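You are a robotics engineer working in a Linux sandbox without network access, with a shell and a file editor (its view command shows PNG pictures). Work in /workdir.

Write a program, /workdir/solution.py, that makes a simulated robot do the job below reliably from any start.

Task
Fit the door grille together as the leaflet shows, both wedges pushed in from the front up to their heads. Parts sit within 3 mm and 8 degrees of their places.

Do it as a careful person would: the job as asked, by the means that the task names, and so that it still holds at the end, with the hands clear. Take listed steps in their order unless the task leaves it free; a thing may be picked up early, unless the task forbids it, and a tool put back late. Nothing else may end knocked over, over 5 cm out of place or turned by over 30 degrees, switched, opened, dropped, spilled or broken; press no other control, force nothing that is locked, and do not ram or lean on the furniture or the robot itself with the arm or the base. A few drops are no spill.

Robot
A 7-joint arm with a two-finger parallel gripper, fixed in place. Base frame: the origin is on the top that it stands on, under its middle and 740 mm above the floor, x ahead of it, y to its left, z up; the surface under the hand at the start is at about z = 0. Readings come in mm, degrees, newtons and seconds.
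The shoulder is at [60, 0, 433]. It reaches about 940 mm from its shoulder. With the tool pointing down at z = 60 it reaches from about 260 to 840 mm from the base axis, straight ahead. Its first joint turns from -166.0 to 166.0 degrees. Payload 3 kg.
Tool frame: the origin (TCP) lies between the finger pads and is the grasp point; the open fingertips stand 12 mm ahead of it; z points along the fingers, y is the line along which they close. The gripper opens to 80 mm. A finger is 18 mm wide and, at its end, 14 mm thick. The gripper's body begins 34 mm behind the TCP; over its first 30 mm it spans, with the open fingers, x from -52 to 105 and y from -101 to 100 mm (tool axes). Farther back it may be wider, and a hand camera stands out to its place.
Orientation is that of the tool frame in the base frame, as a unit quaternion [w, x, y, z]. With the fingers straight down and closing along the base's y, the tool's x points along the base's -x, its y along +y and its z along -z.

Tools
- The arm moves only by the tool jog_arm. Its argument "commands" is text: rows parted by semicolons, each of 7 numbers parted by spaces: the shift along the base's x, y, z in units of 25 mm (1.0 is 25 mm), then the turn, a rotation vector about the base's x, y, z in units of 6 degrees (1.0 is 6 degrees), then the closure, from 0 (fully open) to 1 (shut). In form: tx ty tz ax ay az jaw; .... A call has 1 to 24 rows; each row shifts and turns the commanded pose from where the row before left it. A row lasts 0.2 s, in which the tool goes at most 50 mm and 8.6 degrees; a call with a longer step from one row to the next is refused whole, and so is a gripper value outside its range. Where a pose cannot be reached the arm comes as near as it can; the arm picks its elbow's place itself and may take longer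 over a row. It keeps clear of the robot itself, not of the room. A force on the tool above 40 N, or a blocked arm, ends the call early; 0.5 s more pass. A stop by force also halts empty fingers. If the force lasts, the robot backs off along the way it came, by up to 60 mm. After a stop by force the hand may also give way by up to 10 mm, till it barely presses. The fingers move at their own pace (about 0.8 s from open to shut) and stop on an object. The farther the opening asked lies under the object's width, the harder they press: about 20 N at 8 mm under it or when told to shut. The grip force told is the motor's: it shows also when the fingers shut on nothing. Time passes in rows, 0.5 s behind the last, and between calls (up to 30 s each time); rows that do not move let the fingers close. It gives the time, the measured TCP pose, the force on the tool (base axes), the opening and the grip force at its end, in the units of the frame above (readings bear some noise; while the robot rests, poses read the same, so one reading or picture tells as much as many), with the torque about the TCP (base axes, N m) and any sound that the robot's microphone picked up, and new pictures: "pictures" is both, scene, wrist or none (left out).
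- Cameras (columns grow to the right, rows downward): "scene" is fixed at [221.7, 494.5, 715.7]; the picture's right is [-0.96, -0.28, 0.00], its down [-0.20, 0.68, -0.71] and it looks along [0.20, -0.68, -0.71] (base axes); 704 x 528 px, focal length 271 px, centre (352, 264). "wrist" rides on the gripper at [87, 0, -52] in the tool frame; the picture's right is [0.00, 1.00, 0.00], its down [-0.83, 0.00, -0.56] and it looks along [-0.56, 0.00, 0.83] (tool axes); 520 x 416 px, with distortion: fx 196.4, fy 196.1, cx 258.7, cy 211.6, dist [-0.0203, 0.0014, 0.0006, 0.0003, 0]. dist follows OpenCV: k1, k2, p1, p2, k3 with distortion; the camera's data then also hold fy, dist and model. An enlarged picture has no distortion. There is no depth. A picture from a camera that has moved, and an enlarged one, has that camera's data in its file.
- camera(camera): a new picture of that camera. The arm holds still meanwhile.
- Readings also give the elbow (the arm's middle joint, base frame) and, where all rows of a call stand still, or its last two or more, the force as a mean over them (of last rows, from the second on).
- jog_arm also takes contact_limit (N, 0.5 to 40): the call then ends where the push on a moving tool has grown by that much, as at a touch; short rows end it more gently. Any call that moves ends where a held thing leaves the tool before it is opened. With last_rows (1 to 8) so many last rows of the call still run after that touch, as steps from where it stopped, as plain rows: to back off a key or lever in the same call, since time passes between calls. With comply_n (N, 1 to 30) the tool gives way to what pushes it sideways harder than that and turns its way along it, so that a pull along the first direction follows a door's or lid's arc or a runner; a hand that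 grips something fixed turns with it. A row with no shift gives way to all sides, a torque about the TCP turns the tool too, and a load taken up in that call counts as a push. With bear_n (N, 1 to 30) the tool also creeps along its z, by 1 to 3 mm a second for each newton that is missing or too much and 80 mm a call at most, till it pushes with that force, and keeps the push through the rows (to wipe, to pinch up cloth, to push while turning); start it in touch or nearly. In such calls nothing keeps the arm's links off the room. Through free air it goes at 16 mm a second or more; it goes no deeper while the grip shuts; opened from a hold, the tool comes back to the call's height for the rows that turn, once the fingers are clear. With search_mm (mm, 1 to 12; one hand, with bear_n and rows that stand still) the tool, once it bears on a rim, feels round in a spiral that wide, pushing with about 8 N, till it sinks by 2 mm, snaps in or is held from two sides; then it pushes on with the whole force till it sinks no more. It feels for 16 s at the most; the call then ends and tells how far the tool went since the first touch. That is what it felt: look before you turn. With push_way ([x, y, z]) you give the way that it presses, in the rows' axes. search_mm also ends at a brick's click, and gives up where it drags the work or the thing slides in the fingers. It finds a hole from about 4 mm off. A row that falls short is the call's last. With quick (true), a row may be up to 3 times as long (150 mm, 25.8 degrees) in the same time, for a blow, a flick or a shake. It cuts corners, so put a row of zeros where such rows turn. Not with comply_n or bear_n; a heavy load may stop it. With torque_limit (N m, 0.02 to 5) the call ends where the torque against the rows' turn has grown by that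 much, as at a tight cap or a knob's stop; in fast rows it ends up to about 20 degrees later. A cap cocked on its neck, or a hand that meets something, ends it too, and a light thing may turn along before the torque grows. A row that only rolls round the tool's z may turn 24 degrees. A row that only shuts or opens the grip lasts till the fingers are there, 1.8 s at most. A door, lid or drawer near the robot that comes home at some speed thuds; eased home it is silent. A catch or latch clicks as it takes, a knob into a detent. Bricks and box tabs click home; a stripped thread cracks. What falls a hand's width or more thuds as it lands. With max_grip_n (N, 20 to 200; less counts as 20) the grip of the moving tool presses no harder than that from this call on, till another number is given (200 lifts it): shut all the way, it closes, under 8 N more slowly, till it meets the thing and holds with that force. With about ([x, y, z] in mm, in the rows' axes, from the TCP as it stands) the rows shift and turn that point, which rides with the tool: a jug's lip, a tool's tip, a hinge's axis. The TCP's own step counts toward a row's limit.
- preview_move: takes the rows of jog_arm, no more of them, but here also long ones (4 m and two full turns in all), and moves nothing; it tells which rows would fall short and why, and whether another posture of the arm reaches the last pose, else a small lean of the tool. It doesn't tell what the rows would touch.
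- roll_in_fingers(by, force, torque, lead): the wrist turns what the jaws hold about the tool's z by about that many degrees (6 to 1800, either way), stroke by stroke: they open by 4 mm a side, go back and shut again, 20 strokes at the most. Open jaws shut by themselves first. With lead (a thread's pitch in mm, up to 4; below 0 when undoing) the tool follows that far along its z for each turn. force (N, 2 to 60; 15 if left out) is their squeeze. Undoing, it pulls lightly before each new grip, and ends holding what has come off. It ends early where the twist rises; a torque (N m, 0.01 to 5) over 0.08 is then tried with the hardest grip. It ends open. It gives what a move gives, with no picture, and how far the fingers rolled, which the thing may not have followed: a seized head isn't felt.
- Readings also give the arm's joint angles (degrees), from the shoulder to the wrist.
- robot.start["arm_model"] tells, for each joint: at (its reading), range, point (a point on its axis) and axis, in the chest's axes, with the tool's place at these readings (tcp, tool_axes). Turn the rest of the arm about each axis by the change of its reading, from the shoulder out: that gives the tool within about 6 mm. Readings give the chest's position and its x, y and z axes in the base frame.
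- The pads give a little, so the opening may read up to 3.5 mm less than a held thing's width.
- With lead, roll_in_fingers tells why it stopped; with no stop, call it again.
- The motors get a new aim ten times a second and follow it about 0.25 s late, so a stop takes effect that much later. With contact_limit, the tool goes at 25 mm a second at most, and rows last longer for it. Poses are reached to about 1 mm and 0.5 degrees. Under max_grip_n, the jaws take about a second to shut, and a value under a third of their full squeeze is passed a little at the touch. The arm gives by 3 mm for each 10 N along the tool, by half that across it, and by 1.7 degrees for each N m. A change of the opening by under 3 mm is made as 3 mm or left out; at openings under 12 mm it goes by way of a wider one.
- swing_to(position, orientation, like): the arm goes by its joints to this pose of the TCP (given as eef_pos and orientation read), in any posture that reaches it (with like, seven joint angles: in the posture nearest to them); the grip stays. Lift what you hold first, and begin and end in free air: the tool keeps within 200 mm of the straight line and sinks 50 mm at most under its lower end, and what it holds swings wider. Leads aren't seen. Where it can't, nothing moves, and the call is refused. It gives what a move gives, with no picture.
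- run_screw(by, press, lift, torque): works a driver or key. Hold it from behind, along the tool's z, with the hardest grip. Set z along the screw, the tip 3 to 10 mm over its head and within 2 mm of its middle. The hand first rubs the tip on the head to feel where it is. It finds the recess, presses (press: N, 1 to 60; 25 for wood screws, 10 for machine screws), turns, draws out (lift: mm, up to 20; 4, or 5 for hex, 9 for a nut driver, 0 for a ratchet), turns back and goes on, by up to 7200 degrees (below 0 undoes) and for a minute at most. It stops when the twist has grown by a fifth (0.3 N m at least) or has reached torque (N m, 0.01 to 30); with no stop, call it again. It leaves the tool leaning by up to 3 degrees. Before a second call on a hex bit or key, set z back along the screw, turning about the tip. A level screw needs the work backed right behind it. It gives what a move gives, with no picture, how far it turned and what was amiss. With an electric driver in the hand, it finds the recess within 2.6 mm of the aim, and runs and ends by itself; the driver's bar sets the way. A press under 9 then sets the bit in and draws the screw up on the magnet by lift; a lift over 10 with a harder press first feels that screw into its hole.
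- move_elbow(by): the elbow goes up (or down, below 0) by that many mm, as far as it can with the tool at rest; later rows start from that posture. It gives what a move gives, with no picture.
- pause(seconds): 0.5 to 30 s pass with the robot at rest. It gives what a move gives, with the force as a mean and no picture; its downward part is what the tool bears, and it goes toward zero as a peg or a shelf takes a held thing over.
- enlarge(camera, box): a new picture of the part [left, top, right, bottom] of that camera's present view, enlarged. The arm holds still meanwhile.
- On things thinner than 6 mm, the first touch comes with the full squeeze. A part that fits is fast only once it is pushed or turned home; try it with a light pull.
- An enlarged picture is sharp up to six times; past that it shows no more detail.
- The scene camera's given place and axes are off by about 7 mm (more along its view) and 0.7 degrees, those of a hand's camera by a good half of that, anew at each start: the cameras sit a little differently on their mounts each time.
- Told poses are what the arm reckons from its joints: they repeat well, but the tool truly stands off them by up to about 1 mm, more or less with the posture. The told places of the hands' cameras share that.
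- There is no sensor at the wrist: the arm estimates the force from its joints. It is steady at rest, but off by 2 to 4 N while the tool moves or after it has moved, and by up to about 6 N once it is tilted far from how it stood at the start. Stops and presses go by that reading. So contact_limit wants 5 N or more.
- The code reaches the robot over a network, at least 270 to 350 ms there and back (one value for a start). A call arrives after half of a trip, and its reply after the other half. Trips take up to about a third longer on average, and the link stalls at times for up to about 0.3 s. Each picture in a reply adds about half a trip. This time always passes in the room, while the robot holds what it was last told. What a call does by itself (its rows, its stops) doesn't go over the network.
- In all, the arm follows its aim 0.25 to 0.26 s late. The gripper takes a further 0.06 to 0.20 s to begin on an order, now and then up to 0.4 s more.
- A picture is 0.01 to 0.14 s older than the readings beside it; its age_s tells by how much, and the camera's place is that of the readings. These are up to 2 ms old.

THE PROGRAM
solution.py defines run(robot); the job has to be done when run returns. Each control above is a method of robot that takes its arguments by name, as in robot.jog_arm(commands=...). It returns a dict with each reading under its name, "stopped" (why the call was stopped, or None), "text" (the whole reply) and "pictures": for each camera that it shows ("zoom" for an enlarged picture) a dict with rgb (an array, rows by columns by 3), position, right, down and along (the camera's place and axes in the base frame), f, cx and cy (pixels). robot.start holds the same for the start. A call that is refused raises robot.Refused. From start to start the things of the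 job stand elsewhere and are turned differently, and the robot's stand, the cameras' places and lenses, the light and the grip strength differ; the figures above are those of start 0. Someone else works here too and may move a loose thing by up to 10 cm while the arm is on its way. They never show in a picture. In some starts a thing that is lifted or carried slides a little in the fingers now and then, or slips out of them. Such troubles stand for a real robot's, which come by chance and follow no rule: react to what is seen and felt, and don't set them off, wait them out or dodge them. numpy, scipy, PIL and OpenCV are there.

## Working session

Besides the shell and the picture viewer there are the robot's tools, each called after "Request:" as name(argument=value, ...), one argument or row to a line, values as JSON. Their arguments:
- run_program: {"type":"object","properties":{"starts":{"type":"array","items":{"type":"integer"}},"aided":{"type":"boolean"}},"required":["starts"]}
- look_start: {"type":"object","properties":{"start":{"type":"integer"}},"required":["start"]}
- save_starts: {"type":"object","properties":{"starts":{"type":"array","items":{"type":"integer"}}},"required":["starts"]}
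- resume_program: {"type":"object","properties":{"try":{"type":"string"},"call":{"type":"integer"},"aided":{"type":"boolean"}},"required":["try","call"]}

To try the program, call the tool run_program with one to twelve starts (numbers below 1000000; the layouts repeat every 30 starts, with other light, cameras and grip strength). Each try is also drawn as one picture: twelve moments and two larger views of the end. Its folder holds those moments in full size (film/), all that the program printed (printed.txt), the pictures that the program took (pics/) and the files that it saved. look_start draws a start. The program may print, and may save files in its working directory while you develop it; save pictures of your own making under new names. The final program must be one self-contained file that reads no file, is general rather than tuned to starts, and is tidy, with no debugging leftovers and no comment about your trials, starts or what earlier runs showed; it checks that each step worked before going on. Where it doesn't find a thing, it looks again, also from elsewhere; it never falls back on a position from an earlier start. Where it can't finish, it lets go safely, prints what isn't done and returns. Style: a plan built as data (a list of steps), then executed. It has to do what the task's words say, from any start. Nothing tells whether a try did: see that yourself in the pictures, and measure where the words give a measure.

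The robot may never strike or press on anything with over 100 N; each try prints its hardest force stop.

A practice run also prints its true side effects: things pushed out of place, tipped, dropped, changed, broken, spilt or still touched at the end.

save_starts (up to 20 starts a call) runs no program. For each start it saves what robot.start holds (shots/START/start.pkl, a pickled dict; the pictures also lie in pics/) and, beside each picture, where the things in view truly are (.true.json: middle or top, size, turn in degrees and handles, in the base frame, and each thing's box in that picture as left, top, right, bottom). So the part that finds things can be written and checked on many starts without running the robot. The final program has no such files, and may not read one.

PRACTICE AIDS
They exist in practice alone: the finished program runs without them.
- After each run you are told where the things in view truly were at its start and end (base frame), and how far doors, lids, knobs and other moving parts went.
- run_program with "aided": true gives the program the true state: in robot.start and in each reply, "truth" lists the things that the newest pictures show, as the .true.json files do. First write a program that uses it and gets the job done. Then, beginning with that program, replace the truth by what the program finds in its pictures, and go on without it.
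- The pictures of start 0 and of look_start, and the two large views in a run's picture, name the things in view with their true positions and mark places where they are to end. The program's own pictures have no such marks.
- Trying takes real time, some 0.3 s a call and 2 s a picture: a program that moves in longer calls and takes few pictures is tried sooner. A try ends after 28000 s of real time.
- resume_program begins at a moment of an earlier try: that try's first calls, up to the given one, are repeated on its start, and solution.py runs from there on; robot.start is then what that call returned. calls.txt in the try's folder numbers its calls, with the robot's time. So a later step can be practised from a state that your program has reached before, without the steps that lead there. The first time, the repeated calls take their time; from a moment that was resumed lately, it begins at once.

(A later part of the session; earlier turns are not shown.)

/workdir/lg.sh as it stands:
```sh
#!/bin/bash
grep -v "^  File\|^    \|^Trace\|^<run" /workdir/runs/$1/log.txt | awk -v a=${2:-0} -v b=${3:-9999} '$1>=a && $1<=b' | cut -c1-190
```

```bash
cd /workdir && cat src/c_vision.py src/g_kinds.py; cat d48.py exp5.py
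```

```text
# ---------------------------------------------------------------------------
# Pictures and the fitting of shapes to them
# ---------------------------------------------------------------------------

PIXEL_ORIGIN = 0.5
EDGE_CONTRAST = 0.06
TABLE_LIKE = ((0.5, 0.09, 0.09), (0.4, 0.04, 0.05), (0.4, 0.025, 0.035))    # ever closer bounds on its colour
SHADE = (-0.25, -0.02, 0.035)               # what a shadow does to it
HUES = np.array([0, 1, 2, 2, 3, 4, 2])      # paints of one hue differ in brightness alone
COLOURS = np.array([                        # mean and spread of each paint's colour, relative to the table's
    [(-0.05, 0.00, 0.005), (0.22, 0.022, 0.030)],
    [(-0.29, 0.115, -0.045), (0.22, 0.040, 0.060)],
    [(-0.53, -0.035, 0.135), (0.20, 0.030, 0.040)],
    [(-0.28, -0.030, 0.100), (0.28, 0.030, 0.038)],
    [(-0.38, 0.29, 0.00), (0.25, 0.080, 0.100)],
    [(-0.15, 0.14, -0.27), (0.35, 0.050, 0.105)],
    [(0.12, -0.04, 0.10), (0.17, 0.030, 0.035)]], np.float32)


def paint_odds(colours):
    colours = colours.clip((-0.7, -0.06, -0.32), (1, 0.3, 0.15)).astype(np.float32)
    likeness = np.array([np.exp(-0.5 * (((colours - mean) / spread) ** 2).sum(2)) for mean, spread in COLOURS])
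    rivals = np.tensordot(HUES[:, None] != HUES, likeness, 1)
    return (likeness / (likeness + rivals + 0.03)).astype(np.float16)


@dataclass(eq=False)
class Thing:
    """A shape at a pose. slack is how far the pose may be off, along and about the axes of pivot."""
    name: str
    shape: Shape
    pose: np.ndarray
    slack: tuple = (0, 0, 0, 0, 0, 0)
    pivot: np.ndarray = field(default_factory=lambda: np.eye(4))

    @property
    def middle(self):
        return apply(self.pose, self.shape.middle)

    @property
    def corners(self):
        return apply(self.pose, self.shape.corners)

    @property
    def cloud(self):
        return apply(self.pose, self.shape.cloud)


@dataclass(eq=False)
class Mount:
    """How a camera truly sits, in the axes of its told place, and in what colour it shows the table."""
    slack: tuple
    pose: np.ndarray = field(default_factory=lambda: np.eye(4))
    table_colour: np.ndarray = None
    pivot: np.ndarray = field(default_factory=lambda: np.eye(4))


class View:
    """A picture, freed from distortion, with its camera. hand lists what of the robot is in view."""

    def __init__(self, picture, mount, hand=()):
        rgb = np.ascontiguousarray(picture["rgb"])
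        self.f = np.array([picture["f"], picture.get("fy", picture["f"])], float)
        self.c = np.array([picture["cx"], picture["cy"]], float) - PIXEL_ORIGIN
        if picture.get("dist") is not None:
            K = np.array([[self.f[0], 0, self.c[0]], [0, self.f[1], self.c[1]], [0, 0, 1]])
            rgb = cv2.undistort(rgb, K, np.array(picture["dist"], float))
        self.rgb, self.mount, self.hand = rgb, mount, list(hand)
        self.scenery = None                 # the things that cover the table, where these are known
        self.size = np.array(rgb.shape[1::-1])
        self.told = shift(*picture["position"])
        self.told[:3, :3] = Rotation.from_matrix(
            np.array([picture["right"], picture["down"], picture["along"]], float).T).as_matrix()
        self.tone = np.log(cv2.GaussianBlur(rgb.astype(np.float32), (0, 0), 0.8) + 25)

    @property
    def pose(self):
        return self.told @ self.mount.pose

    @property
    def colours(self):
        """Brightness, redness and blueness of each pixel."""
        red, green, blue = np.log(cv2.GaussianBlur(self.rgb.astype(np.float32), (0, 0), 0.8) + 10).transpose(2, 0, 1)
        return np.dstack([(red + green + blue) / 3, red - green, blue - green])

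    def lights(self, colours):
        """What the bare table tells of the light: its brightness and, with known scenery, the tint of shadows."""
        colours = colours[4::8, 4::8]
        table = (np.abs(colours) < TABLE_LIKE[-1]).all(2)
        yield np.median(colours[table, 0]) * X if table.mean() > 0.1 else 0
        if self.scenery:
            tint, free = 0, self.unexplained(self.scenery)[4::8, 4::8]
            for reach in TABLE_LIKE:
                table = free * (np.abs(colours - tint) < reach).all(2)
                tint = (cv2.GaussianBlur(table[..., None] * colours, (0, 0), 8)
                        / (cv2.GaussianBlur(table, (0, 0), 8)[..., None] + 0.03))
            yield cv2.resize(tint, tuple(self.size))

    @cached_property
    def paints(self):
        """For each paint a picture that tells, from 0 to 1, how well each pixel suits it.

        Brass in the shade looks like wood, and so that counts as brass where no wood is known to be."""
        colours = self.colours - self.mount.table_colour
        paints = np.max([paint_odds(colours - light) for light in self.lights(colours)], 0)
        if self.scenery:
            paints[BRASS] = (paints[BRASS] + paints[WOOD] * (self.cover(self.scenery, WOOD) < 1e3)).clip(0, 1)
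        return paints

    @cached_property
    def signs(self):
        """The paints, played down where a pixel may as well show the table in the shade."""
        if not self.scenery:
            return self.paints
        colours = self.colours - self.mount.table_colour
        shaded = paint_odds(colours - next(self.lights(colours)) - SHADE)[TABLE]
        return np.minimum(self.paints, 1.3 - np.maximum(self.paints[TABLE], shaded))

    def index(self, points):
        """Row and column of the pixel that shows each point; those out of sight get the picture's border."""
        camera = np.c_[np.diag([*self.f, 0])[:, :2], [*self.c + 0.5, 1]] @ inv(self.pose)[:3]
        u, v, depth = np.tensordot(camera[:, :3].astype(np.float32), points.astype(np.float32), (1, -1)) + (
            camera[:, 3].astype(np.float32).reshape(3, *[1] * (points.ndim - 1)))
        depth = depth.clip(1e-3)
        return (v / depth).clip(0, self.size[1] - 1).astype(int), (u / depth).clip(0, self.size[0] - 1).astype(int)

    def cover(self, things, paint=None):
        """For each pixel, how high a point must lie to show over these things.

        The hand and the picture's border cover everything, and so do pieces that look like a paint."""
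        layers = []
        for thing in [*things, *self.hand]:
            for piece in thing.shape.pieces:
                corners = apply(thing.pose, piece.corners)
                pixels, depth = self.project(corners)
                opaque = thing in self.hand or (paint is not None and HUES[piece.paint] == HUES[paint])
                if depth.min() > 5:
                    layers.append((1e4 if opaque else corners[:, 2].max(), pixels.round().astype(np.int32)))
        heights = np.pad(np.full(self.size[::-1] - 4, -1e4, np.float32), 2, constant_values=1e4)
        for height, pixels in sorted(layers, key=lambda layer: layer[0]):
            cv2.fillConvexPoly(heights, cv2.convexHull(pixels), height - 0.5)
        return heights

    def unexplained(self, things):
        """A mask of the pixels that show none of these things."""
        return (self.cover(things) < -1).astype(np.float32)

    def project(self, points):
        local = apply(inv(self.pose), points)
        depth = np.maximum(local[..., 2:], 1e-3)
        return local[..., :2] / depth * self.f + self.c, depth[..., 0]

    def shows(self, pixels, margin=3):
        return ((pixels >= margin) & (pixels <= self.size - 1 - margin)).all(-1)

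    def box_around(self, points):
        """The part of the picture to enlarge for these points, or None where they fill most of it."""
        pixels = self.project(points)[0].clip(0, self.size)
        share = max(((np.ptp(pixels, axis=0) + 16) / self.size).max(), 1 / 6)
        if share > 0.8:
            return None
        corner = ((pixels.min(0) + pixels.max(0) - share * self.size) / 2).clip(0, (1 - share) * self.size)
        return [round(v) for v in (*corner, *(corner + share * self.size))]

    def hidden(self, points, things):
        """Which points have a piece of one of these things between them and the camera."""
        out = np.zeros(len(points), bool)
        for thing in [*things, *self.hand]:
            back = inv(thing.pose)
            eye, ends = apply(back, self.pose[:3, 3]), apply(back, points)
            to_pieces, radii = thing.shape.spheres[:, :3] - eye, thing.shape.spheres[:, 3]
            grazed = (to_pieces ** 2).sum(1) - (unit(ends - eye) @ to_pieces.T) ** 2 < radii ** 2
            for k in np.flatnonzero(grazed.any(0)):
                near, planes = np.flatnonzero(grazed[:, k] & ~out), thing.shape.pieces[k].planes
                start = planes[:, :3] @ eye + planes[:, 3] + 0.3
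                slope = (ends[near] - eye) @ planes[:, :3].T
                cut = -start / np.where(np.abs(slope) < 1e-9, 1e-9, slope)
                enter = np.where(slope < 0, cut, 0).max(1, initial=0)
                out[near] = enter < np.where(slope >= 0, cut, 1).min(1, initial=1)
        return out

    def contour(self, thing, others=(), spacing=5.0):
        """Evenly spread points on the edges of a thing that should show, with their directions.

        Both are in the thing's own frame; the third result tells which lie on its outline or round a hole."""
        a, b, n1, n2 = thing.shape.edges.transpose(1, 0, 2)
        to_eye = apply(inv(thing.pose), self.pose[:3, 3]) - a
        s1, s2 = (n1 * to_eye).sum(1), (n2 * to_eye).sum(1)
        bend = (n1 * n2).sum(1)
        rim = ((s1 > 0) != (s2 > 0)) | ((s1 > 0) & (bend > 1.0005))
        live = np.flatnonzero(rim | ((s1 > 0) & (bend < 0.87)))
        sight = unit(to_eye[live])
        length = np.linalg.norm(np.cross(b[live] - a[live], sight), axis=1)
        length *= self.f[0] / np.linalg.norm(to_eye[live] - (b[live] - a[live]) / 2, axis=1)
        ends = np.cumsum(length)
        along = np.arange(spacing / 2, length.sum(), spacing)
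        k = np.minimum(np.searchsorted(ends, along), len(live) - 1)
        part, k = 1 - (ends[k] - along) / length[k], live[k]
        points = a[k] + (b[k] - a[k]) * part[:, None]
        world = apply(thing.pose, points)
        keep = np.flatnonzero(self.shows(self.project(world)[0]))
        keep = keep[~self.hidden(world[keep], [thing, *others])]
        return points[keep], unit(b[k] - a[k])[keep], rim[k][keep]

    def across(self, points, directions):
        """Pixels of points on edges, and the picture's unit vectors across those edges."""
        pixels = self.project(points)[0]
        along = unit(self.project(points + 0.1 * directions)[0] - pixels)
        return pixels, along[:, ::-1] * (1, -1)

    def nearest_edges(self, pixels, normals, reach):
        """Looks along each normal for the best edge: its offset in pixels and its strength (0 to 1)."""
        n = int(np.clip(np.ceil(np.max(reach)), 2, 40))
        steps = np.arange(-n - 2, n + 3)
        line = pixels[:, None] + normals[:, None] * steps[:, None]
        beside = (normals[:, ::-1] * (1.5, -1.5))[:, None]
        profile = sum(cv2.remap(self.tone, (line + k * beside).astype(np.float32), None, cv2.INTER_LINEAR,
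                                borderMode=cv2.BORDER_REPLICATE) for k in (-1, 0, 1)) / 3
        slope = np.linalg.norm(profile[:, 2:] - profile[:, :-2], axis=2)
        left, mid, right = slope[:, :-2], slope[:, 1:-1], slope[:, 2:]
        offset = steps[2:-2] + 0.5 * (right - left) / np.maximum(2 * mid - left - right, 1e-6)
        strength = ((mid > left) & (mid >= right)) * mid ** 2 / (mid ** 2 + EDGE_CONTRAST ** 2)
        best = np.argmax(strength * np.exp(-2 * (offset / np.reshape(reach, (-1, 1))) ** 2), 1)
        rows = np.arange(len(best))
        return offset[rows, best].clip(-n, n), strength[rows, best]


def match(view, thing, others, reach_mm, spacing=5.0):
    """Pairs a thing's edges with a picture's: points, gradients, offsets (pixels) and weights."""
    points, directions, _ = view.contour(thing, others, spacing)
    if not len(points):
        return None
    points = apply(thing.pose, points)
    pixels, normals = view.across(points, directions @ thing.pose[:3, :3].T)
    local = apply(inv(view.pose), points)
    scale = view.f[0] / local[:, 2]
    reach = np.maximum(reach_mm * scale, 1.5)
    offset, strength = view.nearest_edges(pixels, normals, reach)
    gradient = np.c_[normals, -(normals * local[:, :2]).sum(1) / local[:, 2]] * scale[:, None]
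    weight = strength * np.maximum(1 - (offset / reach) ** 2, 0) ** 2
    return points, gradient @ view.pose[:3, :3].T, offset, weight


def jacobian(pose, points, gradient):
    """How the offsets change as a frame shifts along and turns about its own axes."""
    R = pose[:3, :3]
    return np.c_[gradient @ R, np.cross(points - pose[:3, 3], gradient) @ R * math.pi / 180]


def fit(things, views, others=(), mounts=(), reaches=(3, 2, 1.5, 1, 0.7, 0.5, 0.5), spacing=5.0):
    """Moves things, and the mounts given, within their slack until their edges lie on the pictures'."""
    free = [*things, *mounts]
    column = {id(item): 6 * i for i, item in enumerate(free)}
    origins = [item.pose @ item.pivot for item in free]
    stiffness = 1 / np.maximum(np.concatenate([item.slack for item in free]), 1e-4) ** 2
    for reach in reaches:
        H = np.diag(stiffness)
        g = -stiffness * np.concatenate([twist(inv(o) @ item.pose @ item.pivot) for o, item in zip(origins, free)])
        for view in views:
            for thing in things:
                found = match(view, thing, [t for t in (*things, *others) if t is not thing], reach, spacing)
                if found is None:
                    continue
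                points, gradient, offset, weight = found
                J = np.zeros((len(points), len(g)))
                J[:, column[id(thing)]:][:, :6] = jacobian(thing.pose @ thing.pivot, points, gradient)
                if view.mount in mounts:
                    J[:, column[id(view.mount)]:][:, :6] = -jacobian(view.pose @ view.mount.pivot, points, gradient)
                H += J.T @ (J * weight[:, None])
                g += J.T @ (offset * weight)
        for item, step in zip(free, np.linalg.solve(H, g).reshape(-1, 6)):
            item.pose = item.pose @ item.pivot @ untwist(step) @ inv(item.pivot)


# ---------------------------------------------------------------------------
# The kinds of parts, how to hold them, and the plan
# ---------------------------------------------------------------------------

@dataclass(eq=False)
class Grip:
    """The tool's pose in a part's frame, before and after the closing fingers have turned the part their way.

    A grip with a landing of its own is a makeshift: it serves only to set the part down elsewhere."""
    pose: np.ndarray
    settled: np.ndarray
    width: float
    cost: float
    spare: float = 14.0         # room between the open fingers and the part, both sides together
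    gape: float = 0.0           # more of it, to come over a part that lies askew
    landing: Rest = None

    @property
    def parting(self):
< truncated lines 296-408 >
             + grips((0, 0, 46), (0, 180), both_ways(11, 16), 8.2, 1, spare=16))
    for side, bearing in product((1, -1), (0, *both_ways(15, 30))):
        wall = shift(z=25.8) @ turn(Y, bearing) @ shift(0, -5.6 * side, 14.9) @ turn(X, 90 * side)
        holds += grips(np.zeros(3), (0, 180), [0], 7.5, 3 + abs(bearing) / 15, wall, spare=8)
    for roll in rolls[2:]:
        holds += grips(apply(roll, (0, 0, 44)), (0, 180), [0, *both_ways(15)], 8.2, 3, turn(twist(roll)[3:]), spare=16,
                       landing=Rest(RING, 360, turn(X, 90) @ inv(roll)).tipped(X, -89))
    fallen = [Rest(RING, 360, turn(X, 90), lean=0.6), Rest(RING, 360, turn(Y, 53), lean=2)]
    return Kind("copper ring", RING, [Rest(RING, 180, height=7, lean=0.6)], fallen, holds, (0, 180), [Z * 84, Z * 13],
                rise=24, lookalikes=rolls)


def finial_kind(name, shape, lying):
    upright = Rest(shape, 0)
    holds = (grips((0, 0, 10.5), ROUND, [0], 19) + grips((0, 0, 13.8), ROUND, both_ways(12, 22, 32, 45), 19)
             + grips((0, 0, 11), ROUND, both_ways(45, 60, 75, 90), 19, 1, backs=(1, 3.5, 6))
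             + grips((0, 0, 34), ROUND, [0, *both_ways(*range(14, 68, 7))], 21.6, 4, landing=upright))
    return Kind(name, shape, [upright], [Rest(shape, 360, turn(Y, lying), lean=0.6)], holds, ROUND, [Z * 40, Z * 21],
                laid=upright, may_lean=True)


TWISTED_PICKET = picket_kind("twisted picket", TWISTED, (0, 90, 180, 270), 90, spin=20,
                             lookalikes=[turn(Z, yaw) for yaw in (45, *both_ways(11, 22, 33))])
BEADED_PICKET = picket_kind("beaded picket", BEADED, ROUND, 93.6)
SLOTTED_RAIL = rail_kind("slotted rail", SLOTTED, 24, POST_TOP - LEDGE + 5, drop=35, shoulders=SHOULDER - LEDGE)
CAP_RAIL = rail_kind("cap rail", CAP, 28, POST_TOP - SHOULDER + 5, push=15)
BALL_FINIAL = finial_kind("ball finial", BALL, 87.6)
BUD_FINIAL = finial_kind("bud finial", BUD, 90)
COPPER_RING = ring_kind()
BRASS_WEDGE = wedge_kind()
PICKETS = (TWISTED_PICKET, BEADED_PICKET)
KINDS = {kind.name: kind
         for kind in (*PICKETS, SLOTTED_RAIL, CAP_RAIL, COPPER_RING, BRASS_WEDGE, BALL_FINIAL, BUD_FINIAL)}

GRILLE_FRAME = Kind("frame", FRAME, [Rest(FRAME, 180)])
LEAFLET_STAND = Kind("leaflet", LEAFLET, [Rest(LEAFLET, 360)])
HOLDERS = [Kind("picket rack", RACK, [Rest(RACK, 180)]), Kind("ring tray", TRAY, [Rest(TRAY, 180)]),
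           Kind("rail rest", REST, [Rest(REST, 180)])]


@dataclass(eq=False)
class Step:
    """One part goes to a seat, given in the frame of the thing that takes it.

    review lists the kinds of parts to look over once more afterwards."""
    what: str
    kind: Kind
    onto: Kind
    seat: tuple
    review: tuple = ()

    def seat_among(self, things):
        return next(thing for thing in things if thing.name == self.onto.name).pose @ shift(*self.seat)


TOP = SHOULDER + RAIL
PLAN = [
    Step("left twisted picket", TWISTED_PICKET, GRILLE_FRAME, (-PITCH, 0, BAR - 22)),
    Step("right twisted picket", TWISTED_PICKET, GRILLE_FRAME, (PITCH, 0, BAR - 22)),
    Step("beaded picket", BEADED_PICKET, GRILLE_FRAME, (0, 0, BAR - 22)),
    Step("slotted rail", SLOTTED_RAIL, GRILLE_FRAME, (0, 0, LEDGE)),
    Step("first ring", COPPER_RING, SLOTTED_RAIL, (-1.5 * PITCH, 0, 1)),
    Step("second ring", COPPER_RING, SLOTTED_RAIL, (-0.5 * PITCH, 0, 1)),
    Step("third ring", COPPER_RING, SLOTTED_RAIL, (0.5 * PITCH, 0, 1)),
    Step("fourth ring", COPPER_RING, SLOTTED_RAIL, (1.5 * PITCH, 0, 1), review=(SLOTTED_RAIL, COPPER_RING)),
    Step("cap rail", CAP_RAIL, GRILLE_FRAME, (0, 0, SHOULDER)),
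    Step("left wedge", BRASS_WEDGE, GRILLE_FRAME, (-POST, 1.35, TOP)),
    Step("right wedge", BRASS_WEDGE, GRILLE_FRAME, (POST, 1.35, TOP)),
    Step("left ball finial", BALL_FINIAL, GRILLE_FRAME, (-PITCH, 0, TOP)),
    Step("right ball finial", BALL_FINIAL, GRILLE_FRAME, (PITCH, 0, TOP)),
    Step("bud finial", BUD_FINIAL, GRILLE_FRAME, (0, 0, TOP), review=(CAP_RAIL, BRASS_WEDGE, BALL_FINIAL, BUD_FINIAL)),
]
from d35 import *
def views_at(d,lo,hi,state):
    J,fs,view=bench_of(d,state); VW=pickle.load(open(d+'/views.pkl','rb')); out=[]
    for k,(n,pose,w,j) in enumerate(VW):
        if lo<=n<=hi: v=view(fs[k],w); v.scenery=list(J.bench.things); v.n=n; out.append(v)
    return J,out
def state_before(d,n): return max(os.path.basename(f) for f in glob.glob(d+'/state[0-9][0-9][0-9].pkl') if int(f[-7:-4])<n)
def pm(v,k): return cv2.cvtColor((v.paints[k]*255).astype('u1'),8)
if __name__=='__main__':
  ims=[]
  for d,lo,hi,name in (('runs/028_start1',348,351,'bud finial'),('runs/028_start4',129,131,'beaded picket')):
    J,vs=views_at(d,lo,hi,state_before(d,lo)); b=J.bench; p=[t for t in b.loose if t.name==name][0]; o=b.without(p)
    print(settle(p,vs,o,4,hops_on_table(p)),[np.round(support(v,p,o),2) for v in vs])
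    for v in vs:
        pts=apply(p.pose,p.shape.skin[:,0]); vis=~v.hidden(pts,b.things)&v.shows(v.project(pts)[0]); c=v.colours-v.mount.table_colour
        print(np.percentile(c[v.index(pts[vis])],[10,50,90],axis=0))
        ims+=[overlay(v,[p],1.1,others=o),pm(v,GREY),pm(v,TABLE)]
  tile(ims,3)


# ---- dev wrapper ----
import pickle,time,os,traceback,resource
np.set_printoptions(precision=1,suppress=True,linewidth=200)
LOG=[]; SHOTS=[]; TRUTH=[]; print0=print
def print(*a): note('!!',*a)
def flat(t):
    if isinstance(t,dict): return [t] if 'name' in t else [x for v in t.values() for x in flat(v)]
    return [x for v in t for x in flat(v)] if isinstance(t,(list,tuple)) else []
class Counting:
    def __init__(s,r,n=0): s.r=r; s.start=r.start; s.Refused=r.Refused; s.n=n; s.t=0; s.last=None
    def __getattr__(s,k):
        def call(**kw):
            s.n+=1
            try: rep=getattr(s.r,k)(**kw)
            except s.Refused as e: note('REFUSED',k,str(e)[:150]); raise
            s.t=rep.get('time_s',s.t); s.last=rep
            if rep.get('truth'): TRUTH[:]=flat(rep['truth'])
            if rep.get('stopped'): note('  stop:',str(rep['stopped'])[11:60],np.array(rep['ft_force']))
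            if k=='preview_move' and 'fall short' in rep['text']: note('  preview:',rep['text'][:160])
            return rep
        return call
def note(*a): LOG.append(f'{R.n} {R.t:.0f}s '+' '.join('['+' '.join(('%.1f'%v).replace('-0.0','0').replace('0.0','0') if abs(v)<10 else '%.0f'%v for v in x)+']' if isinstance(x,np.ndarray) else str(x) for x in a)); open('log.txt','a').write(LOG[-1]+'\n')
def draw(view,things,tag):
    im=np.clip(255*(view.rgb[:,:,::-1]/255.*1.2)**0.8,0,255).astype('u1').copy()
    for t,col in zip(things,((0,255,0),(255,0,255),(0,255,255))):
        P,D,r=view.contour(t,[o for o in things if o is not t],4)
        for p in view.project(apply(t.pose,P))[0]: im[int(round(p[1])),int(round(p[0]))]=col
    cv2.putText(im,tag,(5,18),0,0.55,(0,255,255),1); cv2.imwrite(f'o{R.n:03d}_{len(SHOTS):03d}.jpg',im); SHOTS.append(1)
SHAPES={k.name:k.shape for k in (*KINDS.values(),GRILLE_FRAME,LEAFLET_STAND,*HOLDERS)}; SHAPES['stand']=STAND
def save(J,name):
    b,a=J.bench,J.arm
    pickle.dump(dict(start=J.start0,n=R.n,things=[(t.name,t.pose,t.slack,t.pivot) for t in b.things],loose=[b.things.index(t) for t in b.loose],
        fitted={PLAN.index(s):b.things.index(t) for s,t in J.fitted.items()},base=b.base,planes=b.planes,bare=b.bare,votes=b.votes,mount=a.mount.pose,colour=a.mount.table_colour,
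        cam=a.camera_readings,aim=a.aim,pose=a.pose,joints=a.joints,opening=a.opening,width=a.width,barred=J.barred,hunches=[(t.name,t.pose,t.slack,t.pivot) for t in b.hunches],truth=list(TRUTH)),open(name,'wb'))
def restore(J,W):
    b,a=J.bench,J.arm; b.things=[Thing(n,SHAPES[n],p,s,v) for n,p,s,v in W['things']]; b.loose=[b.things[i] for i in W['loose']]
    J.fitted={PLAN[k]:b.things[i] for k,i in W['fitted'].items()}; b.base,b.planes,b.bare=W['base'],W['planes'],W['bare']; b.votes=W['votes']; b.hunches=[Thing(n,SHAPES[n],p,s,v) for n,p,s,v in W.get('hunches',())]
    a.mount.pose,a.mount.table_colour,a.camera_readings,a.aim,a.pose,a.joints,a.opening,a.width,J.barred=(W[k] for k in 'mount colour cam aim pose joints opening width barred'.split())
def instrument(J):
    b,a=J.bench,J.arm; V=[]; globals()['Bench']=lambda arm:(b.__init__(arm),b)[1]
    def wrap(o,name,f):
        g=getattr(o,name); setattr(o,name,lambda *x,**k:f(g,*x,**k))
    def view(g,*x):
        v=g(*x); V.append(v); del V[:-2]; VIEWS.append((R.n,a.pose,a.width,a.joints)); return v
    def confirm(g,part):
        p=part.pose; V.clear(); LAST[0]=None; ex=b.examine; b.examine=lambda q:None
        try: r=g(part)
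        finally: b.examine=ex
        note(' confirm',part.name,r,'%.2f'%LAST[1],twist(inv(p)@LAST[0].pose),*tru(LAST[0]))
        for v in V: draw(v,[LAST[0]],'confirm')
        if not r: b.examine(part)
        return r
    def feel(g,base,in_base):
        p=base.pose; ln=a.line
        def line(*x,**k):
            r=ln(*x,**k); note('  touch',twist(inv(p@in_base)@J.carried.pose),'F',a.force); return r
        a.line=line
        try: g(base,in_base)
        finally: a.line=ln
        note(' feel',twist(inv(p)@base.pose))
        if DROP.get('off'): base.pose=base.pose@untwist(np.array([0,DROP['off'][0],0,0,0,DROP['off'][1]])); DROP['off']=0
    wrap(J,'feel_for_middle',feel)
    def take(g,m):
        note('TAKE',m.part.name,m.part.middle.round(),'cost %.1f tilt %.0f'%(m.cost,angle((m.part.pose@m.grip.pose)[:3,2],-Z)),'makeshift'*bool(m.grip.landing),*(('to',m.goal[:2,3]) if m.laid else ())); g(m); note(' width',a.width)
    def drag(g,m):
        L=inv(b.base); tool=L@m.part.pose@m.grip.pose
        note('DRAG',m.part.name,apply(L,m.part.middle),'to',apply(L,m.laid.middle),'tool',tool[:3,3],tool[:3,2],'cost %.0f'%m.cost); g(m)
    def wipe(g,way,f):
        p=a.pose; g(way,f); note(' wiped',(inv(b.base)@p)[:3,3],(inv(b.base)@a.pose)[:3,3],'F',a.force)
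    wrap(J,'drag',drag); wrap(a,'wipe',wipe)
    def tru(p):
        c=[t for t in TRUTH if t['name']==p.name]
        if not c: return ()
        t=min(c,key=lambda t:np.linalg.norm(t['centre']-p.middle)); return ('TRUE',t['centre']-p.middle,'tilt %d/%d'%(t['tilt'],angle(p.pose[:3,2],Z)))
    def settle_(t,*x,**k):
        r=settle0(t,*x,**k); LAST[:]=[t,r]; return r
    settle0=settle; LAST=[None,0]; globals()['settle']=settle_
    def sight(g,base=None):
        V.clear(); n=0; h=b.held; before=h.pose; LAST[0]=None
        try: return g(base)
        finally:
            part=replace(h,pose=a.pose@h.pose); G=b.named(base.name)[0].pose if base else None
            free=twist(inv(a.pose@before@h.pivot)@LAST[0].pose@h.pivot)[[0,2,4]] if LAST[0] else '-'
            note(' sight %.2f'%(verdict(part,V[n:],b.things) or 0),'free %.2f'%LAST[1],free,'hand',twist(inv(h.pivot)@J.move.grip.settled@h.pose@h.pivot)[[0,1,2,4]],*(('base',twist(inv(G)@base.pose)[[0,1,5]]) if base else ()),*tru(part))
            for v in V[n:]: draw(v,[part]+([base] if base else []),'sight')
    def press(g,step,base,in_base):
        try: g(step,base,in_base)
        finally:
            if b.held: note(' pressed',twist(inv(base.pose@in_base)@J.carried.pose),'F',a.force)
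    def look_over(g,step,views):
        r=g(step,views); p=J.fitted[step]; note(' look_over',step.what[:14],r and twist(inv(p.pose)@r.pose)[:3],'%.2f'%(verdict(p,views,b.without(p)) or 0),*tru(p))
        for v in views: draw(v,[p],'over')
        return r
    wrap(J,'press_home',press); wrap(J,'look_over',look_over)
    def complete(g,step):
        if not b.held or a.width<6: save(J,f'state{R.n:03d}.pkl')
        if time.process_time()>900: raise SystemError('cpu')
        if len(J.fitted)>=UPTO: raise SystemError('enough')
        note('STEP',step.what,'cpu',round(time.process_time())); return g(step)
    def find(g,wanted,*x,**k):
        if time.process_time()>900: raise SystemError('cpu')
        r=g(wanted,*x,**k)
        if wanted and J.move: note(' find',[w.name[:6] for w in wanted],*[x for t in r for x in (t.name[:6],apply(inv(b.base),t.middle),*tru(t))])
        return r
    def examine(g,part):
        n=len(b.phantoms); g(part); p=part if len(b.phantoms)>n else b.things[-1]
        note(' examine',part.name,'PHANTOM' if p is part else '%.2f'%(verdict(p,V,b.without(p)) or 0),apply(inv(b.base),p.middle),*tru(p))
        for v in V: draw(v,[p],'examine')
    rng=np.random.default_rng(int(abs(a.pose[:3,3].sum())*10)+R.n+SEED); dropped=Counter()
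    FUSE=[None]
    def grasp(g,part):
        g(part); FUSE[0]=None
        if rng.random()<DROP.get(part.name,DROP.get('all',0))*0.3**dropped[len(J.fitted)]: FUSE[0]=int(rng.integers(4,34))+4*('picket' in part.name)
    def lose(go_on):
        FUSE[0]=None; dropped[len(J.fitted)]+=1; note('INJECT',b.held.name,apply(inv(b.base),a.pose[:3,3])); a.opening=a.width+14
        with suppress(Slip): go_on()
        a.aim=a.pose; a.jaws(0); raise Slip()
    def jog(g,steps,**o):
        if FUSE[0] is None or not b.held or a.opening>0: return g(steps,**o)
        k=FUSE[0]; FUSE[0]-=len(steps)
        if k>=len(steps): return g(steps,**o)
        FUSE[0]=None
        if k and not g(steps[:k],**o): return False
        lose(lambda:g((list(steps[k:k+2])+[np.zeros(6)]*2)[:3]))
    def swing(g,last):
        if FUSE[0] is None or not b.held or a.opening>0: return g(last)
        k=FUSE[0]/14; FUSE[0]-=14
        if k>=1: return g(last)
        FUSE[0]=None; first=a.joints; k=min(max(k,0.03),0.95); g(first+k*(last-first))
        nxt=a.chain.forward(first+min(1,k+20/np.abs(last-first).max())*(last-first))[0]
        lose(lambda:a.line(nxt,pace=30))
    def disarm(g,*x): FUSE[0]=None; return g(*x)
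    wrap(J,'grasp',grasp); wrap(a,'jog',jog); wrap(J,'let_go',disarm); wrap(J,'feel_for_middle',disarm)
    def sort_out(g,wanted):
        L=inv(b.base); show=lambda:[x for t in b.loose if 'picket' in t.name for x in (t.name[:6],apply(L,t.middle))]
        note('sort before',*show()); V.clear(); g(wanted)
        note('sort after',*show()); P=[t for t in b.loose if 'picket' in t.name]
        for v in V: draw(v,P,'sort')
        for t in P: note(' scores',*['%.2f'%settle(Thing('',s,t.pose,t.slack,t.pivot),V,b.without(t),3) for s in (TWISTED,BEADED)])
    wrap(b,'sort_out',sort_out)
    wrap(b,'examine',examine); wrap(a,'swing',swing)
    wrap(a,'view',view); wrap(b,'confirm',confirm); wrap(J,'take',take); wrap(J,'sight',sight); wrap(J,'advance',complete); wrap(b,'find',find)
def run(robot):
    global R,VIEWS; VIEWS=[]
    W=pickle.loads(RESUME) if RESUME else None
    R=Counting(robot,W['n'] if W else 0)
    if W: R.start=W['start']
    J=Job(R); J.start0={k:v for k,v in R.start.items() if k!='truth'}
    if W: restore(J,W); J.explore=lambda *a:None
    instrument(J)
    try: J.run()
    except Exception as e: note('EXC',repr(e)); print0(LOG[-1]); open('log.txt','a').write(traceback.format_exc())
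    save(J,'state_end.pkl'); pickle.dump(VIEWS,open('views.pkl','wb'))
    print0(sum('!!' in l for l in LOG),'setbacks',len(J.fitted),'fitted; t',R.t,'cpu',round(time.process_time()),'MB',resource.getrusage(0).ru_maxrss//1024)
```

```bash
cd /workdir && sed -n 18,135p src/g_kinds.py; ./lg.sh 041_start30 225 345 | cut -c1-170
```

```text
    landing: Rest = None

    @property
    def parting(self):
        return self.width + self.spare

    @property
    def opening(self):
        return self.parting + self.gape


def grips(pad, yaws, tilts, width, cost=0.0, axes=np.eye(4), skew=np.eye(4), backs=(0,), **how):
    """Grips with the pads' middle at a point or some way back from it.

    In the axes given they close level at these yaws, tilted about the closing line."""
    ways = [(axes @ turn(Z, yaw) @ turn(Y, tilt) @ DOWN @ shift(z=-3.5 - back), cost + abs(tilt) / 20 + back / 3)
            for yaw, tilt, back in product(yaws, tilts, backs)]
    return [Grip(shift(*pad) @ skew @ way, shift(*pad) @ way, width, total, **how) for way, total in ways]


@dataclass(eq=False)
class Kind:
    """rests: the usual ways to be found; fallen: the ways to lie after a fall."""
    name: str
    shape: Shape
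    rests: list
    fallen: list = ()
    grips: list = ()
    turns: tuple = (0,)         # turns about its own z that suit its seat
    entries: tuple = ()         # shifts off its seat at which it is checked on its way in
    push: float = 10.0          # newtons to press it home with
    rise: float = 8.0           # how far it has to be lifted to come clear of what it rests on
    approach: float = 55.0      # how far the hand comes and goes along its fingers
    drop: float = 0.0           # how far it slides down to its seat by itself
    shoulders: float = 0.0      # how far over its seat it has to pass the shoulders of the posts
    spin: float = 0.05          # how far it may turn in its seat, where that shows
    laid: Rest = None           # how it is set down on the table
    leaning: list = ()          # ways for a long part to rest with one end on something
    may_lean: bool = False      # whether it can be taken with the closing line tilted
    lookalikes: list = ()       # poses, in its own frame, in which it looks much the same

    @property
    def long(self):
        return bool(self.leaning)

    def backed(self, tool):
        return tool @ shift(z=-self.approach)


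ROUND = range(0, 360, 15)


def picket_kind(name, shape, turns, lying, **how):
    holds = (grips((0, 0, 156.5), ROUND, [0, *both_ways(10, 20, 30)], 10, spare=16)
             + grips((0, 0, 114), ROUND, both_ways(45, 60, 75, 90), 10, 2, backs=(3, 5.5, 8)))
    standing = Rest(shape, 0, lean=0.6)
    leaning = [*(Rest(shape, 360, turn(Y, lying + a), lean=3) for a in both_ways(7, 16, 25)),
               *(Rest(shape, 360, turn(Y, a), lean=5) for a in (10, 20, 32, 48))]
    fallen = [Rest(shape, 360, turn(Y, lying), lean=0.6), standing]
    return Kind(name, shape, [Rest(shape, 0, height=8, lean=0.6)], fallen, holds, turns, [Z * 105, Z * 28], rise=38,
                laid=standing, leaning=leaning, may_lean=True, **how)


def gape(length, width, degrees):
    """How much wider a rectangle gets when it is turned from lying along the pads."""
    return length * abs(math.sin(math.radians(degrees))) + width * (math.cos(math.radians(degrees)) - 1)


def rail_kind(name, shape, width, hover, **how):
    """A rail that leans turns on edge in the fingers; it is then stood on the table and pushed over."""
    flat = Rest(shape, 180)
    holds = (grips((0, 0, 7.5), (0, 180), [0], width, spare=12) + grips((0, 0, 9.8), (0, 180), [0], width, 1, spare=12)
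             + grips((0, 0, 13), (0, 180), both_ways(10), width, 2, spare=12))
    for side in (1, -1):
        landing = flat.tipped(X, -89 * side)
        for skew, x, (y, spare) in product(range(0, 79, 6), (0, 45, -45), ((0, 12), (2.5, 9), (-2.5, 9))):
            holds += grips((x, 0, RAIL / 2), (0, 180), [0], RAIL, 3 + abs(x) / 15 + abs(y), turn(X, 90 * side),
                           turn(X, -skew * side) @ shift(z=y), (1,), spare=spare, gape=gape(width, RAIL, skew),
                           landing=landing)
    rests = [Rest(shape, 180, height=12), Rest(shape, 360, turn(X, 40), lean=5)]
    return Kind(name, shape, rests, [flat, Rest(shape, 180, turn(X, 90))], holds, (0, 180),
                [Z * (hover + 16), Z * hover], rise=15, laid=flat,
                leaning=[Rest(shape, 360, turn(Y, a), lean=3) for a in (4, 10)], **how)


def wedge_kind():
    upright, holds = Rest(WEDGE, 360), []
    for yaw, cost in ((90, 2), (270, 0)):
        holds += (grips((0, -17.5, 10.5), [yaw], [0], 12, cost)
                  + grips((0, -19.5, 14), [yaw], both_ways(15, 30, 45), 12, cost))
        for skew in range(-30, 31, 6):
            how = {"skew": turn(Z, skew), "landing": upright}
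            holds += grips((0, -15, 14.5), [yaw], [0, *both_ways(30, 40, 45, 50)], 12, 2 + abs(skew) / 10,
                           spare=12, gape=gape(20, 12, skew), **how)
            for y in (8, 15):
                holds += grips((0, y, 13.6), [yaw], both_ways(36, 42, 48), 14, 6 + abs(skew) / 10, **how)
        for skew in range(-15, 16, 5):
            holds += grips((0, 0, 13.6), [yaw + 90], [0, *both_ways(30, 40, 48)], 50, 4 + abs(skew) / 4,
                           skew=turn(Z, skew), spare=12, landing=upright)
    sides = {side: Rest(WEDGE, 360, turn(Y, -90 * side)) for side in (1, -1)}
    for side, yaw in product((1, -1), (0, 180)):
        camera_low = (side > 0) == (yaw == 0)
        holds += grips((7.2 * side, 0, 4.5), [yaw], [66 if camera_low else -40], 50, 3, spare=10,
                       landing=upright.tipped(Y, -14 * side, 8))
    holds += grips((0, -15, 7.5), (90, 270), [180], 12, 3, spare=12, landing=sides[1].tipped(Y, -89))
    holds += grips((0, -13.5, 8), (0, 180), [0], 12, 3, turn(X, 90) @ turn(Y, 180) @ turn(Z, 90), spare=12,
                   landing=sides[1].tipped(X, 89))
    fallen = [*sides.values(), Rest(WEDGE, 360, turn(Y, 180)), Rest(WEDGE, 360, turn(X, 90))]
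    return Kind("brass wedge", WEDGE, [upright], fallen, holds, (0,),
                [np.array([0, -42, 22]), np.array([0, -36, 1.5])], push=14, approach=30, laid=upright,
                may_lean=True)


def ring_kind():
    """A ring that lies flat is taken by its wall, with one finger inside. One that stands on its rim is laid flat."""
    rolls = [shift(z=25.8) @ turn(Y, roll) @ shift(z=-25.8) for roll in both_ways(*np.arange(26.5, 180, 26.5))]
    holds = (grips((0, 0, 43.5), (0, 180), [0, *both_ways(6)], 8.2, spare=16)
             + grips((0, 0, 46), (0, 180), both_ways(11, 16), 8.2, 1, spare=16))
225 449s  confirm copper ring True 0.74 [-1.2 -1.2 0 0.2 0.1 -1.5] TRUE [-0.8 0.1 -0.2] tilt 0/0
230 460s  width 7.8
231 462s   stop: ing left the tool; the commanded pose is now the  [2.3 0.7 3.2]
231 462s !! third ring: it has left the fingers
231 462s STEP third ring cpu 101
236 470s  find ['copper'] copper [-307 -61 34] TRUE [0 1.6 2.7] tilt 0/1
240 490s  find ['copper'] copper [-307 -63 37] TRUE [-0.7 0.5 -0.1] tilt 0/0
240 490s  examine copper ring 0.63 [-307 -63 37] TRUE [-0.7 0.5 -0.1] tilt 0/0
240 490s TAKE copper ring [778 105 37] cost 6.9 tilt 1 
243 504s  confirm copper ring True 0.73 [-0.2 -0.5 0 0.7 0 0] TRUE [-0.9 -0.2 0] tilt 0/0
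248 514s  width 7.8
252 520s  sight 0.67 free 0.66 [-1.0 1.0 0.2] hand [-0.1 0.2 0 0.1] base [0.1 0.6 0] TRUE [-0.2 -0.5 0] tilt 0/0
255 526s  sight 0.00 free 0.66 - hand [-0.1 0.2 0 0.1] base [0.1 0.4 0.1] TRUE [0 -0.6 0] tilt 0/0
257 530s   stop: row 9: the force on the tool changed by as much a [0.7 0.4 -0.3]
257 530s  pressed [-0.3 0.4 0.5 0 0.1 0] F [0.7 0.4 -0.3]
260 534s  look_over third ring [25 -0.1 34] 0.45 TRUE [-0.6 -0.7 0.3] tilt 0/0
262 538s  look_over third ring [0.5 0.4 3.0] 0.23 TRUE [-0.6 -0.7 0.3] tilt 0/0
264 540s  look_over third ring [0.5 0.4 2.9] 0.22 TRUE [-0.6 -0.7 0.3] tilt 0/0
264 540s !! third ring: the third ring is not in its seat
264 540s STEP third ring cpu 119
264 540s TAKE copper ring [444 45 140] cost 4.3 tilt 90 
267 547s  confirm copper ring True 0.47 [-3.4 0.5 -0.2 0 0 0] TRUE [-3.5 0.3 -2.4] tilt 0/0
273 558s !! third ring: the fingers did not close on it
273 558s STEP third ring cpu 121
273 558s TAKE copper ring [448 45 139] cost 4.9 tilt 90 
275 564s  confirm copper ring True 0.60 [3.1 0 -1.0 0 0 0] TRUE [-0.4 0.3 -1.5] tilt 0/0
280 574s  width 7.1
285 583s  sight 0.66 free 0.66 [-0.7 0.7 -0.4] hand [-0.7 0.2 0.7 -0.4] base [0.6 -0.3 0.2] TRUE [-0.2 0.1 -1.8] tilt 6/0
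288 589s  sight 0.61 free 0.61 [-0.1 0 -0.3] hand [-0.7 0.2 0.7 -0.4] base [1.8 1.1 1.0] TRUE [-0.8 -0.8 -1.3] tilt 6/0
290 593s   stop: row 6: the force on the tool changed by as much a [2.2 -0.1 2.5]
292 594s  sight 0.58 free 0.59 [-0.1 0 -0.2] hand [-0.8 0.2 0.7 -0.3] base [2.2 2.8 0.1] TRUE [-0.1 -0.5 -1.7] tilt 6/0
293 597s   stop: row 6: the force on the tool changed by as much a [1.4 -0.4 2.5]
295 598s  sight 0.56 free 0.58 [-0.1 0 -0.4] hand [-0.8 0.3 0.7 -0.4] base [2.1 2.8 0.1] TRUE [-0.8 -0.1 -1.2] tilt 6/0
296 601s   stop: row 5: the force on the tool changed by as much a [2.6 -0.4 1.6]
298 602s  sight 0.58 free 0.58 [-0.1 0 -0.3] hand [-0.9 0.3 0.7 -0.4] base [2.2 2.9 0.1] TRUE [-0.7 -0.2 -1.2] tilt 6/0
299 605s   stop: row 6: the force on the tool changed by as much a [1.9 -0.8 3.0]
301 606s  sight 0.58 free 0.58 [0 0 -0.2] hand [-0.9 0.4 0.7 -0.3] base [2.1 3.0 0.1] TRUE [-0.1 0.1 -1.5] tilt 6/0
302 609s   stop: row 5: the force on the tool changed by as much a [1.1 0.5 3.0]
304 610s  sight 0.52 free 0.53 [0 0 -0.5] hand [-0.9 0.4 0.7 -0.3] base [2.0 2.7 0.1] TRUE [-0.4 -0.4 -0.7] tilt 6/0
305 613s   stop: row 6: the force on the tool changed by as much a [0.9 -1.1 2.0]
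307 614s  sight 0.55 free 0.58 [0 0.1 -0.5] hand [-0.9 0.5 0.7 -0.3] base [2.0 2.6 0.1] TRUE [-0.1 -0.4 -0.6] tilt 6/0
308 618s   stop: row 7: the force on the tool changed by as much a [1.9 -0.2 1.2]
310 619s  sight 0.57 free 0.59 [0 0.1 -0.5] hand [-0.9 0.5 0.7 -0.2] base [2.0 2.7 0.1] TRUE [-0.6 -0.1 -0.9] tilt 6/0
311 622s   stop: row 7: the force on the tool changed by as much a [1.1 -0.8 2.6]
313 623s  sight 0.58 free 0.60 [0 0 -0.5] hand [-0.9 0.6 0.7 -0.2] base [1.9 2.8 0.1] TRUE [-0.2 0.3 -1.5] tilt 6/0
314 626s   stop: row 8: the force on the tool changed by as much a [2.6 -1.7 2.9]
316 628s  sight 0.59 free 0.59 [0 0 -0.5] hand [-1.0 0.6 0.7 -0.1] base [2.0 2.7 0] TRUE [-0.5 0.5 -0.9] tilt 6/0
317 631s   stop: row 8: the force on the tool changed by as much a [1.4 -1.6 1.9]
319 633s  sight 0.53 free 0.53 [0 0 -0.6] hand [-0.9 0.6 0.7 -0.2] base [1.7 2.5 0] TRUE [-0.1 -0.1 -1.3] tilt 6/0
319 633s  pressed [0.7 1.0 12 -0.1 0.1 -0.1] F [1.7 -1.8 0.3]
319 633s !! third ring: it did not go into its seat
319 633s STEP third ring cpu 128
325 652s   stop: row 6: the held thing left the tool; the commande [1.5 0.2 0.7]
326 656s   stop: row 19: the arm was blocked (forearm on something [0.9 0.5 -0.4]
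334 668s  find ['copper'] copper [-106 134 4.7] TRUE [1.2 0.6 0.3] tilt 92/90
338 680s  find ['copper'] copper [-108 134 4.9] TRUE [-0.8 0.1 0.1] tilt 92/91
338 680s  examine copper ring 0.67 [-108 134 4.9] TRUE [-0.8 0.1 0.1] tilt 92/91
338 680s TAKE copper ring [710 169 29] cost 8.4 tilt 0 
343 694s  confirm copper ring True 0.65 [-0.5 -1.1 0 0.1 0.2 -2.0] TRUE [0 0 -0.2] tilt 0/0
```

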